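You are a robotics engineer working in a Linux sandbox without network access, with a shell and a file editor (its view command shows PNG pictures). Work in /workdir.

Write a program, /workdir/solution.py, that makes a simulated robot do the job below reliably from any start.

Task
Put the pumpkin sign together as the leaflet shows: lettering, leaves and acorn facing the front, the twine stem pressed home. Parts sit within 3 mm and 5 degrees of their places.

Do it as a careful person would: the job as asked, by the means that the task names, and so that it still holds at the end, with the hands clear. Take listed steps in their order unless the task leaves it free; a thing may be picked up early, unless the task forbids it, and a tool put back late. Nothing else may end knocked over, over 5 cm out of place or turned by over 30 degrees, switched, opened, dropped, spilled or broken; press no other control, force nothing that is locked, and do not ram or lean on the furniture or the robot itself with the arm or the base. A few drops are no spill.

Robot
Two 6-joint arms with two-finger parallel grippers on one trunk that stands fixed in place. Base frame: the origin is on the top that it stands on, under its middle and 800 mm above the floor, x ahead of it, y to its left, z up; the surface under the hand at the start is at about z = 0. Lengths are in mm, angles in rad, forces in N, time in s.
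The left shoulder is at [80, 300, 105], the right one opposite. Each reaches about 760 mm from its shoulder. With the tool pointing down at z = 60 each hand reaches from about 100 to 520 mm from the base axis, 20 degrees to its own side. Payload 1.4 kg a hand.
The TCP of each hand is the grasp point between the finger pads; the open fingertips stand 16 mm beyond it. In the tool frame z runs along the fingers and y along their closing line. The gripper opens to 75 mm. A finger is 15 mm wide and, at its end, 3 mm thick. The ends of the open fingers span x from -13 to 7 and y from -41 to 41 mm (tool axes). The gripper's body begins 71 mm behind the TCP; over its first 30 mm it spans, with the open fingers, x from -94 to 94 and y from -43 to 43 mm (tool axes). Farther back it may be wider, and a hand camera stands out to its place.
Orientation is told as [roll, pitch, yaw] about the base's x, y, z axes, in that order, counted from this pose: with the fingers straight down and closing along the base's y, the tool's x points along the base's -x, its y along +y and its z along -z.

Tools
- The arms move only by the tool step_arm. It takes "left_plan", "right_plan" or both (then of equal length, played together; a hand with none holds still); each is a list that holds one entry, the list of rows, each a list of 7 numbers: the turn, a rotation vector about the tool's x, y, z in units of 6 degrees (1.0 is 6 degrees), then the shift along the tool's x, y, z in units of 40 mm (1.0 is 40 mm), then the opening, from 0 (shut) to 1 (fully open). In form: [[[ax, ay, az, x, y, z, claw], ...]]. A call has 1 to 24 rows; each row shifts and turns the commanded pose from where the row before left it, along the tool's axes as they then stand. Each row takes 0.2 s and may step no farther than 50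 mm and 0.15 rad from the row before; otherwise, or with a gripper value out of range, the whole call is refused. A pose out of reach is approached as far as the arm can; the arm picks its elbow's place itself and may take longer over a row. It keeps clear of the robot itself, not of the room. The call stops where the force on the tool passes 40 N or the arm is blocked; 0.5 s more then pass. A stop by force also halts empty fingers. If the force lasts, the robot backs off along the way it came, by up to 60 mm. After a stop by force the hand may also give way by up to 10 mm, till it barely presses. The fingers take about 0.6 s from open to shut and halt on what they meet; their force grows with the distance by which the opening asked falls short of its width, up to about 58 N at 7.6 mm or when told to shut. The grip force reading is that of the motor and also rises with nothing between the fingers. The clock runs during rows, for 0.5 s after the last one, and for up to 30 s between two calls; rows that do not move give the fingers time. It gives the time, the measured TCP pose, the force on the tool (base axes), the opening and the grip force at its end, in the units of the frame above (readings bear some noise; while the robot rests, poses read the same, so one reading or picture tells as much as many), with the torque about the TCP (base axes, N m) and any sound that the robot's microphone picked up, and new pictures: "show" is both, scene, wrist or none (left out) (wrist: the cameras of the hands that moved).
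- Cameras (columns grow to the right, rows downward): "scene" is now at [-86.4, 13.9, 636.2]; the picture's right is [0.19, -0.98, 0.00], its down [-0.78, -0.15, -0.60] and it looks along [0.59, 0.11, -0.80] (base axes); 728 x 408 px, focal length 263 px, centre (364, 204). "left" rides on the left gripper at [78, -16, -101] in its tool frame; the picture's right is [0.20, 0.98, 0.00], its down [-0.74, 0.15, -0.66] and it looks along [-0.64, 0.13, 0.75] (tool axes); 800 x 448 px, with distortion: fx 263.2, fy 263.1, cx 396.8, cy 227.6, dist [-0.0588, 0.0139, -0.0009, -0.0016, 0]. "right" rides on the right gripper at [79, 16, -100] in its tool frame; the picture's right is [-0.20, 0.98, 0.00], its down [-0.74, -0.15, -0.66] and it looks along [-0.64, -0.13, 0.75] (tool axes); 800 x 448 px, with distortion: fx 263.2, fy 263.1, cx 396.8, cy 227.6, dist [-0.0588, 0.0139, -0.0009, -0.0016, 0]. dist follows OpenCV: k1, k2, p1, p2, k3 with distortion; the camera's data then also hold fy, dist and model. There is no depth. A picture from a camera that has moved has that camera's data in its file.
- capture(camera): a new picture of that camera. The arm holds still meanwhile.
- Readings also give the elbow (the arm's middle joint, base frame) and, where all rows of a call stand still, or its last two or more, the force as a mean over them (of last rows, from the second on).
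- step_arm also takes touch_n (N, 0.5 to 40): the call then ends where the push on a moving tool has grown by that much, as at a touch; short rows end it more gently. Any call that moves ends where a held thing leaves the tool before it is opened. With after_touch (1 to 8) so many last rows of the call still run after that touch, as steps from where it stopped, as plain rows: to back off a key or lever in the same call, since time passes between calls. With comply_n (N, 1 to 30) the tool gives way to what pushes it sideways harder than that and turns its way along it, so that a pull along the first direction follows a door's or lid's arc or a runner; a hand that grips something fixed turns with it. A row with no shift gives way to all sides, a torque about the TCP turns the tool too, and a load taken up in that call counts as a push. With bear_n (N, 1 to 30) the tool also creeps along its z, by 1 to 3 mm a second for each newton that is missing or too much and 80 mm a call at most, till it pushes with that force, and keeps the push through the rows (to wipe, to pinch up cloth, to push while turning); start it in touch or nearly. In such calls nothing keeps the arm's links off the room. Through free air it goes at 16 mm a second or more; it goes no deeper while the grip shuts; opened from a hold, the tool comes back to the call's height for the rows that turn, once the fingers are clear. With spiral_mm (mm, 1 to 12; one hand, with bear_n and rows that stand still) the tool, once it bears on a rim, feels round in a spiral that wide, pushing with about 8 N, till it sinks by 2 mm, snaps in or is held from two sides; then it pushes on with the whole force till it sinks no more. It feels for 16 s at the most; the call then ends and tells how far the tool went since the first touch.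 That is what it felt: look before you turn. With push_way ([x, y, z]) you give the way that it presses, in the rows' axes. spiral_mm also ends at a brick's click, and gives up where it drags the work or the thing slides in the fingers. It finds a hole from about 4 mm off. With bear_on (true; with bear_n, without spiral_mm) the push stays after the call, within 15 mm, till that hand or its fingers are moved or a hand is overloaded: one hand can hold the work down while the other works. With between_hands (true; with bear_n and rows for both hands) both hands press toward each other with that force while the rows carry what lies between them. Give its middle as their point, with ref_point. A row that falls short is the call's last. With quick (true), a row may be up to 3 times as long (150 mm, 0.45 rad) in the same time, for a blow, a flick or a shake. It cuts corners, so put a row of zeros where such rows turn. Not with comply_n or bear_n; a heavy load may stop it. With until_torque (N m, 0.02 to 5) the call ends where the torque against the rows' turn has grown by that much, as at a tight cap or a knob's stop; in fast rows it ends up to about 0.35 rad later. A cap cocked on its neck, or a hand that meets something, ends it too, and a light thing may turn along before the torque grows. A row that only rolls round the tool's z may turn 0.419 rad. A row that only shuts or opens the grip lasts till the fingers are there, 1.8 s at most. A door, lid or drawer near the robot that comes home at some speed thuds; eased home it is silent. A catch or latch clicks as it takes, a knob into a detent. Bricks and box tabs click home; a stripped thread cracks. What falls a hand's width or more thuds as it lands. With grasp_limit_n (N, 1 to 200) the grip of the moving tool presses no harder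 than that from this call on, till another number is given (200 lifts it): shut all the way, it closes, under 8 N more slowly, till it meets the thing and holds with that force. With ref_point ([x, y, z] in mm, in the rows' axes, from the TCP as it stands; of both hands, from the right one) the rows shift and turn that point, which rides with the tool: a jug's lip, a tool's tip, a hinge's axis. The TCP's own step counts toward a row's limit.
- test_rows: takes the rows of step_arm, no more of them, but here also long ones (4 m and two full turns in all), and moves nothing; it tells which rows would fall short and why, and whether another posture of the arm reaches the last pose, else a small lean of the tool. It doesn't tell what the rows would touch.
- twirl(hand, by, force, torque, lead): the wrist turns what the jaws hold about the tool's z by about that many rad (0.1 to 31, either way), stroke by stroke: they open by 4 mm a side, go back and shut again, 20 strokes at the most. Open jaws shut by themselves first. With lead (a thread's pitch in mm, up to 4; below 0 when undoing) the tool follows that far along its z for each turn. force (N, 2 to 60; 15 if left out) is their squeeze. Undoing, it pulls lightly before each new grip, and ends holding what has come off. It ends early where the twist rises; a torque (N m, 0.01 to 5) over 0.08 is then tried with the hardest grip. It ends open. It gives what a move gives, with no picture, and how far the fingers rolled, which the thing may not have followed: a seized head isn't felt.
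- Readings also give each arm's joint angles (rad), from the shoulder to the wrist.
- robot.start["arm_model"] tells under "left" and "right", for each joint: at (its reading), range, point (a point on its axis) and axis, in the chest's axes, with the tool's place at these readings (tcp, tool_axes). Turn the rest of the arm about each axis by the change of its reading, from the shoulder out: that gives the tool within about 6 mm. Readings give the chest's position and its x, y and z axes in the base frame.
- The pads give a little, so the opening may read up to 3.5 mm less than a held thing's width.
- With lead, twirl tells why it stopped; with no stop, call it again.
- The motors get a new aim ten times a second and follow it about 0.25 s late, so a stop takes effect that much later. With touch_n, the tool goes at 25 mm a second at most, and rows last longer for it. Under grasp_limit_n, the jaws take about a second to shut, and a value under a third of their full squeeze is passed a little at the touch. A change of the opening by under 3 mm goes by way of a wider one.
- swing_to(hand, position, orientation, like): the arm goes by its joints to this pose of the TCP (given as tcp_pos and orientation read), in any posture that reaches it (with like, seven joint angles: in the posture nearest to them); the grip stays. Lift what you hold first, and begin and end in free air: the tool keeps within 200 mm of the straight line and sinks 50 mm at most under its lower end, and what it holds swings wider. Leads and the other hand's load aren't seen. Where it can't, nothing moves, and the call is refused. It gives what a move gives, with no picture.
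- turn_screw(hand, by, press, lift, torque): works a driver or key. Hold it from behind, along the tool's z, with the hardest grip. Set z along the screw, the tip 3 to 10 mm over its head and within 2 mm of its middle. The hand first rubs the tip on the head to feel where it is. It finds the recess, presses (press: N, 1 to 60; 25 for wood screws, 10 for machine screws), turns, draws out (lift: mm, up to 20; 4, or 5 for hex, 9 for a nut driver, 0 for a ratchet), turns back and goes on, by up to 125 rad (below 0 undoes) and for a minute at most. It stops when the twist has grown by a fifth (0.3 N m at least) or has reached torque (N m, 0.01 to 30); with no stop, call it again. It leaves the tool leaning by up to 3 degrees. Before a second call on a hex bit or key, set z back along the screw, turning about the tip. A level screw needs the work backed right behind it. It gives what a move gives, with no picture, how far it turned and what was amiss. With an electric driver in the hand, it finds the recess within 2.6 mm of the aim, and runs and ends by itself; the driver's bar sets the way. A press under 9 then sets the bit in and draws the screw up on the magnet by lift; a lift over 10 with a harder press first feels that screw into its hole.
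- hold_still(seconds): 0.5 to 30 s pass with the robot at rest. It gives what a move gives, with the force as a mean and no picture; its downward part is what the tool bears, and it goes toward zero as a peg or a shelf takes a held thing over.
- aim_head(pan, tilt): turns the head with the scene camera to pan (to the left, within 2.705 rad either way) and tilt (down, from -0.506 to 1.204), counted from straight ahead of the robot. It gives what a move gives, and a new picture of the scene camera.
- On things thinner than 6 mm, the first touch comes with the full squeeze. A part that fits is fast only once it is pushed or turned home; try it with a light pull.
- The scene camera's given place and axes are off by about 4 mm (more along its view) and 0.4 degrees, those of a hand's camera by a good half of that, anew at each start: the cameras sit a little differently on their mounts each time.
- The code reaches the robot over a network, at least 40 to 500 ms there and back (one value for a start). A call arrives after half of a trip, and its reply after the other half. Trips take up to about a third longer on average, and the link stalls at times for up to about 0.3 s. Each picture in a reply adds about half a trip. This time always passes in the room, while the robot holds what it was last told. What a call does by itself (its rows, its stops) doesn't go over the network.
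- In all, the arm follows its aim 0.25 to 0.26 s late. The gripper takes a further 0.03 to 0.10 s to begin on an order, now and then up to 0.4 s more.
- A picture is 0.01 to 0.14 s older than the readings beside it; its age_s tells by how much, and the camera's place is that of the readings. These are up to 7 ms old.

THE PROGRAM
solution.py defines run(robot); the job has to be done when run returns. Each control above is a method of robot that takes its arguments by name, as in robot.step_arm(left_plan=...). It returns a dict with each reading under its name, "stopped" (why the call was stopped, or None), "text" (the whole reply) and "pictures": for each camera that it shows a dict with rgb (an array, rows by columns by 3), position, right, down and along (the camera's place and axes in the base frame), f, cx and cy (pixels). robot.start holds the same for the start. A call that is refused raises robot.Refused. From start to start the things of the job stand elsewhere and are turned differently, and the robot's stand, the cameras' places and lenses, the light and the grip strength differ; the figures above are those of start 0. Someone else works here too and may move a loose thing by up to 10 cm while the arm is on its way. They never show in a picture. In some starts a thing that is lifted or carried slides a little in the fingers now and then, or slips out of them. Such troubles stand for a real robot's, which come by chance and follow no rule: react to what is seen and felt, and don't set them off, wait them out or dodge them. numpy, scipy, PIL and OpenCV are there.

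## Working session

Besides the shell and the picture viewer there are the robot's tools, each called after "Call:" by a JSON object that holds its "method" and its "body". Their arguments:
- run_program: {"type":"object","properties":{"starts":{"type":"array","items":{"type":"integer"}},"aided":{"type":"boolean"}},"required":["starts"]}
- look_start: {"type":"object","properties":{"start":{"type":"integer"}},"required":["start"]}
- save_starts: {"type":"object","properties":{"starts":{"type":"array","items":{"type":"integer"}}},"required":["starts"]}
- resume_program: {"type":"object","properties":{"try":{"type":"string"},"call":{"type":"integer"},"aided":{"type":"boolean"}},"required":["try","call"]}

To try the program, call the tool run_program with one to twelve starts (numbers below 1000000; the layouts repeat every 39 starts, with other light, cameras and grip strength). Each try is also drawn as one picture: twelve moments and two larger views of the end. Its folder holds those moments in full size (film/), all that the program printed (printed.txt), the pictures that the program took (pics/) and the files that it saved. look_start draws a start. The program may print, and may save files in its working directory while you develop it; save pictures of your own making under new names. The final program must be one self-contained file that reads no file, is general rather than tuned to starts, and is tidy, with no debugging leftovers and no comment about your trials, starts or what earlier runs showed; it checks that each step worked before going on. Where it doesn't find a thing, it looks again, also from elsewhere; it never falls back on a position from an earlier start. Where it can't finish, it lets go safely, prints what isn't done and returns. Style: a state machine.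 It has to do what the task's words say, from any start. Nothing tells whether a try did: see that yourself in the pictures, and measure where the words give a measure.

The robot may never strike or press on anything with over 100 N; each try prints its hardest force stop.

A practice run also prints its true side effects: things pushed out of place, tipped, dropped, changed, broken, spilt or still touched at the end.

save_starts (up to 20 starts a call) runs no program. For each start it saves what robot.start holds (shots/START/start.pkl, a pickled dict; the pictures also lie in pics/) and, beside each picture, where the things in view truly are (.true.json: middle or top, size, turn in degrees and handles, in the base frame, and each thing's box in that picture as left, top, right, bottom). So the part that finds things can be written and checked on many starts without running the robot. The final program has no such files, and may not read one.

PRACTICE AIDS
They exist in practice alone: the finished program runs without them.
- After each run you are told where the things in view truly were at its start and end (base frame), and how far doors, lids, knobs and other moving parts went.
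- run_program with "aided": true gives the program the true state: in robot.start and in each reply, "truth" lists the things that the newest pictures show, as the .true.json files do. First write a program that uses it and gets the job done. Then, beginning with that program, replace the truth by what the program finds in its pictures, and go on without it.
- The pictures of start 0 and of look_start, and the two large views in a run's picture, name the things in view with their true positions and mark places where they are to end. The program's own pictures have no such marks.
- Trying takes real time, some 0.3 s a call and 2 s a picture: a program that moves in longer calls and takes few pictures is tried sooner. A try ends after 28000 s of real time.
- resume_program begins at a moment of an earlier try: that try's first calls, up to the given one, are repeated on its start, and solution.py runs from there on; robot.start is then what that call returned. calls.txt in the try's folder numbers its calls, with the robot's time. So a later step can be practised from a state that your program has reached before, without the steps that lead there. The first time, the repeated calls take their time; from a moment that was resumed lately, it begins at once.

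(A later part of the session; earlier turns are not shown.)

View /workdir/runs/029_start1032/film.png

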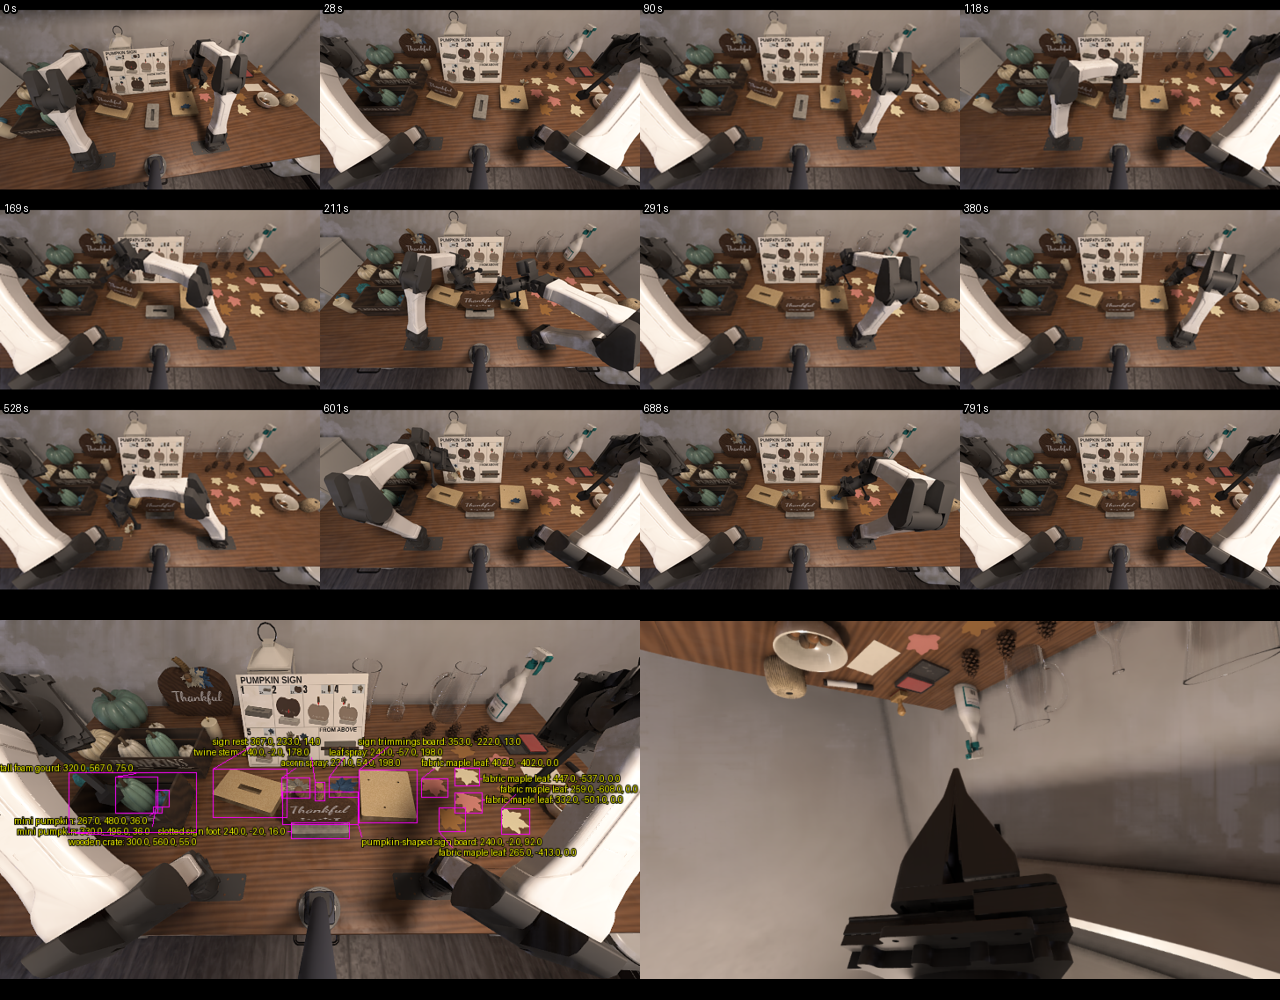

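```bash
cd /workdir; ls runs/029_start1032; head -c 1500 runs/029_start1032/calls.txt; echo; for d in runs/029_*; do echo "== $d: $(cat $d/printed.txt | tr '\n' '|')"; grep -n -i -o "thud[^\"]*\|blocked\|snap\|click\|crack" $d/calls.txt | sort | uniq -c | head; done; cmp solution.py runs/029_start1032/solution.py && echo same
```

```text
calls.txt
film
film.png
pics
printed.txt
solution.py
1 1.2 s aim_head
2 5.6 s step_arm
3 6.7 s hold_still
4 6.7 s capture
5 8.8 s step_arm
6 13.2 s step_arm
7 14.3 s hold_still
8 14.3 s capture
9 16.5 s step_arm
10 17.6 s hold_still
11 17.6 s capture
12 23.8 s step_arm
13 24.8 s hold_still
14 24.9 s capture
15 27.3 s step_arm
16 28.4 s hold_still
17 28.5 s capture
18 50.0 s step_arm
19 51.1 s hold_still
20 51.2 s capture
21 55.9 s step_arm
22 57.0 s hold_still
23 57.0 s capture
24 60.6 s step_arm
25 61.7 s hold_still
26 61.8 s capture
27 71.7 s step_arm
28 72.8 s hold_still
29 72.9 s capture
30 77.5 s step_arm
31 78.6 s hold_still
32 78.7 s capture
33 90.1 s step_arm
34 91.1 s hold_still
35 91.2 s capture
36 97.6 s step_arm
37 99.0 s step_arm
38 100.1 s hold_still
39 100.2 s capture
40 105.8 s step_arm
41 110.6 s step_arm
42 111.7 s hold_still
43 111.8 s capture
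44 113.8 s step_arm
45 115.0 s step_arm
46 116.0 s hold_still
47 116.1 s capture
48 117.7 s step_arm
49 118.8 s hold_still
50 118.8 s capture
51 120.5 s step_arm
52 121.3 s step_arm
53 122.2 s step_arm
54 123.8 s step_arm
55 124.9 s step_arm
56 125.7 s step_arm
57 126.5 s step_arm
58 127.2 s step_arm
59 128.3 s hold_still
60 128.4 s capture
61 133.4 s step_arm
62 134.4 s hold_still
63 134.5 s capture
64 135.8 s step_arm
65 136.5 s step_arm
66 137.5 s step_arm
67 139.3 s step_arm
68 140.0 s step_arm
69 141.3 s step_arm
70 142.3 s step_arm
71 143.4 s step_arm
72 144.5 s hold_still
73 144.6 s capture
74 148.6 s step_arm
75 150.2 s step_arm
76 151.2 s hold_still
77 151.3 s 
== runs/029_start1000: The sign is put together.|
== runs/029_start1004: the stem is not where it was|The sign is put together.|
== runs/029_start1007: the left arm finds no free way|The sign is put together.|
== runs/029_start1011: the foot has moved|The sign is put together.|
== runs/029_start1015: The sign is put together.|
== runs/029_start1018: The sign is put together.|
== runs/029_start1022: The sign is put together.|
== runs/029_start1025: the foot has moved|The sign is put together.|
== runs/029_start1029: The sign is put together.|
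== runs/029_start1032: the right hand has not caught the acorn spray|the right hand does not get to the acorn spray|The sign is put together.|
== runs/029_start1035: the right arm was stopped: out of reach|the acorn spray is not where it was|The sign is put together.|
== runs/029_start1037: The sign is put together.|
same
```

```bash
cd /workdir && ls runs/029_start1032/pics | grep png | tr '\n' ' ' | cut -c1-2500; echo; awk '$2>340 && $2<530' runs/029_start1032/calls.txt | grep capture | tr '\n' ';'; ls runs/029_start1032/film
```

```text
000_left.png 000_right.png 000_scene.png 001_scene.png 005_left.png 010_right.png 013_scene.png 017_left.png 020_scene.png 024_right.png 028_right.png 032_right.png 036_right.png 040_right.png 044_right.png 049_right.png 055_left.png 059_left.png 063_left.png 074_left.png 078_left.png 089_left.png 094_left.png 101_right.png 107_right.png 111_right.png 127_right.png 128_scene.png 129_scene.png 132_right.png 133_scene.png 139_left.png 140_scene.png 141_left.png 142_right.png 145_left.png 146_right.png 154_left.png 155_right.png 161_left.png 162_right.png 168_left.png 169_right.png 176_left.png 177_right.png 181_left.png 182_right.png 188_left.png 189_right.png 198_right.png 204_right.png 207_right.png 220_right.png 221_scene.png 224_right.png 229_left.png 231_left.png 232_right.png 235_left.png 236_right.png 244_left.png 245_right.png 250_left.png 251_right.png 257_left.png 258_right.png 262_left.png 263_right.png 266_left.png 267_right.png 274_left.png 275_right.png 280_right.png 284_right.png 287_right.png 291_right.png 297_right.png 310_right.png 313_right.png 316_right.png 321_right.png 324_right.png 337_right.png 341_right.png 345_right.png 348_right.png 362_right.png 366_right.png 376_right.png 383_left.png 389_right.png 394_right.png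 399_right.png 410_right.png 418_right.png 421_left.png 425_left.png 428_left.png 433_left.png 444_right.png 445_left.png 448_scene.png 451_left.png 458_right.png 459_right.png 460_left.png 463_right.png 464_left.png 467_right.png 468_left.png 476_right.png 477_left.png 481_right.png 482_left.png 486_right.png 487_left.png 493_right.png 494_left.png 499_right.png 504_right.png 507_right.png 519_right.png 520_scene.png 523_right.png 530_left.png 531_left.png 532_right.png 536_left.png 537_right.png 545_left.png 546_right.png 553_left.png 554_right.png 559_left.png 560_right.png 564_left.png 565_right.png 571_left.png 572_right.png 578_right.png 581_right.png 586_left.png 590_right.png 

244 344.4 s capture;245 345.1 s capture;250 358.8 s capture;253 361.9 s capture;256 372.1 s capture;260 377.8 s capture;265 381.9 s capture;277 400.4 s capture;280 404.4 s capture;283 416.4 s capture;287 423.2 s capture;290 425.8 s capture;303 444.2 s capture;306 447.1 s capture;310 459.4 s capture;313 462.4 s capture;326 473.8 s capture;330 484.4 s capture;340 494.1 s capture;346 510.7 s capture;352 525.1 s capture;00_0s.png
01_28s.png
02_90s.png
03_118s.png
04_169s.png
05_211s.png
06_291s.png
07_380s.png
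08_528s.png
09_601s.png
10_688s.png
11_791s.png
```

```bash
cd /workdir && python - <<'E'
import cv2, numpy as np, glob
ims=[]
for n in (287,291,297,310,313,316,321,324,337,341,345,348,362,366,376):
    im=cv2.imread(f'runs/029_start1032/pics/{n:03d}_right.png')
    im=cv2.resize(im[40:380,200:600],(320,272))
    cv2.putText(im,str(n),(5,20),0,0.7,(0,255,255),2); ims.append(im)
cv2.imwrite('v/a.jpg',np.vstack([np.hstack(ims[i:i+5]) for i in (0,5,10)]))
ims=[]
for d in sorted(glob.glob('runs/029_*')):
    f=sorted(glob.glob(d+'/pics/*_left.png')+glob.glob(d+'/pics/*_right.png'),key=lambda s:int(s.split('/')[-1].split('_')[0]))[-1]
    im=cv2.imread(f); im=cv2.resize(im[20:380,160:640],(400,300))
    cv2.putText(im,d[-4:],(5,20),0,0.7,(0,255,255),2); ims.append(im)
cv2.imwrite('v/b.jpg',np.vstack([np.hstack(ims[i:i+4]) for i in (0,4,8)]))
E
```

```text
(no output)
```

View /workdir/v/a.jpg

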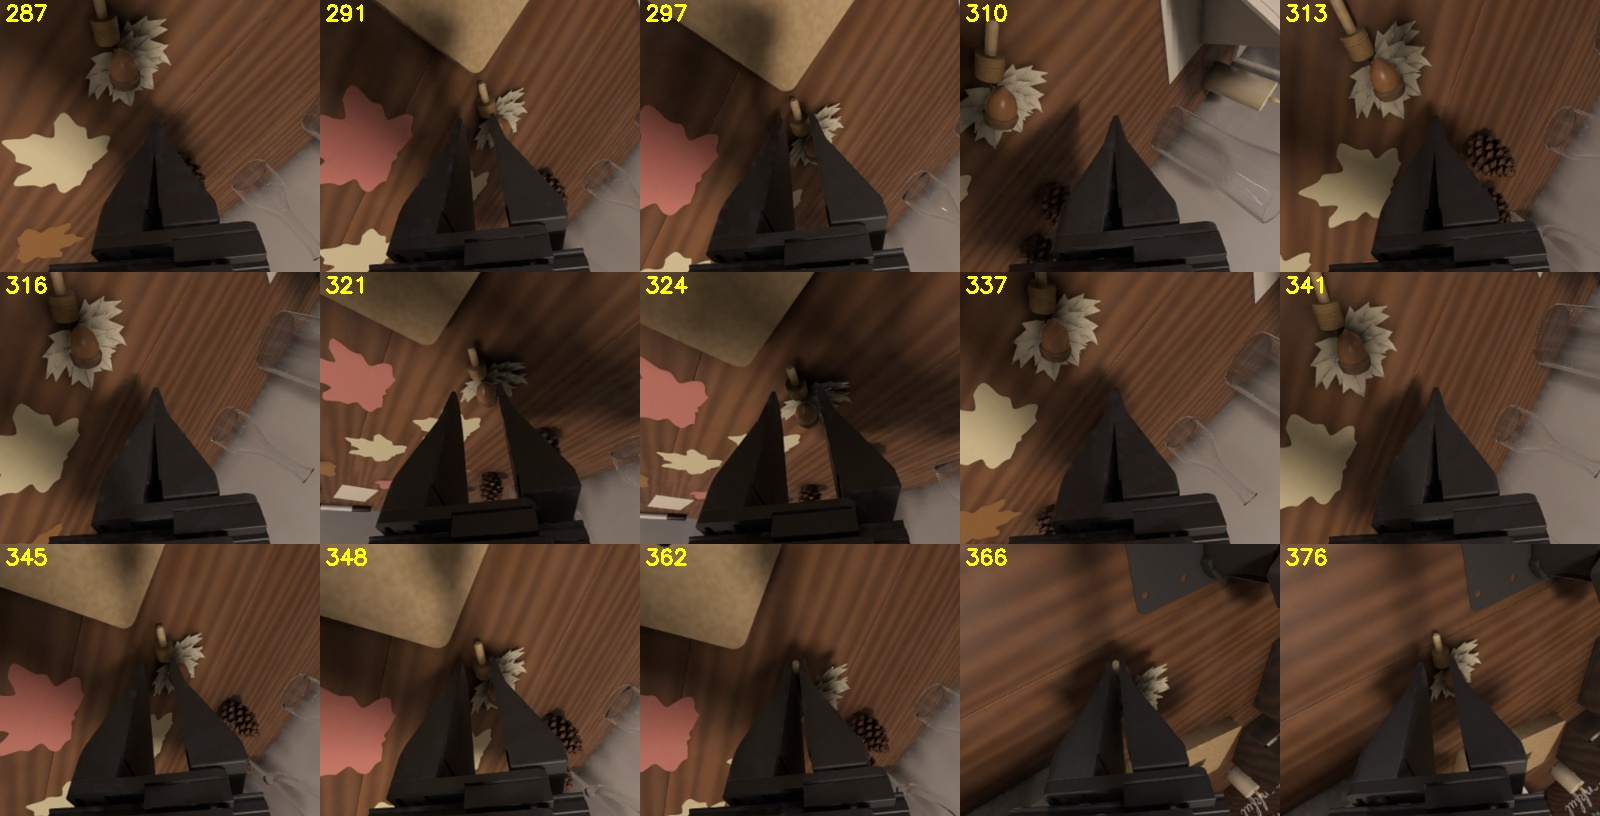

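View /workdir/v/b.jpg

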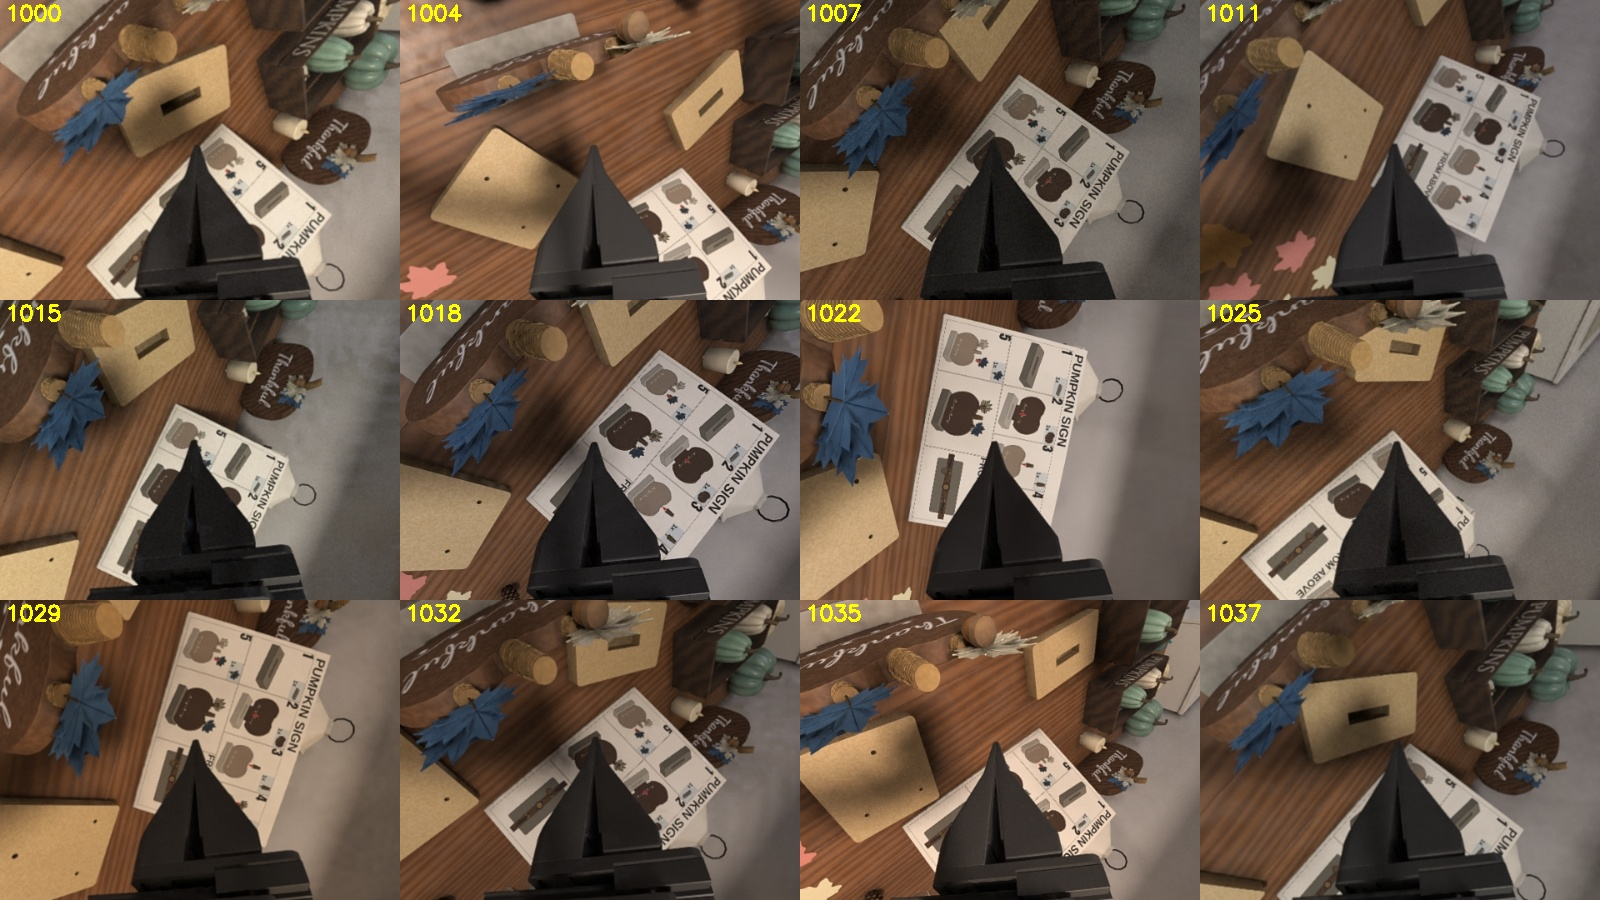

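```bash
cd /workdir && cmp solution.py final_029.py && cmp solution.py runs/029_start1000/solution.py && echo "solution.py is the tested final build"; ls runs | grep -c "start10[5-9]"
```

```text
solution.py is the tested final build
0
```

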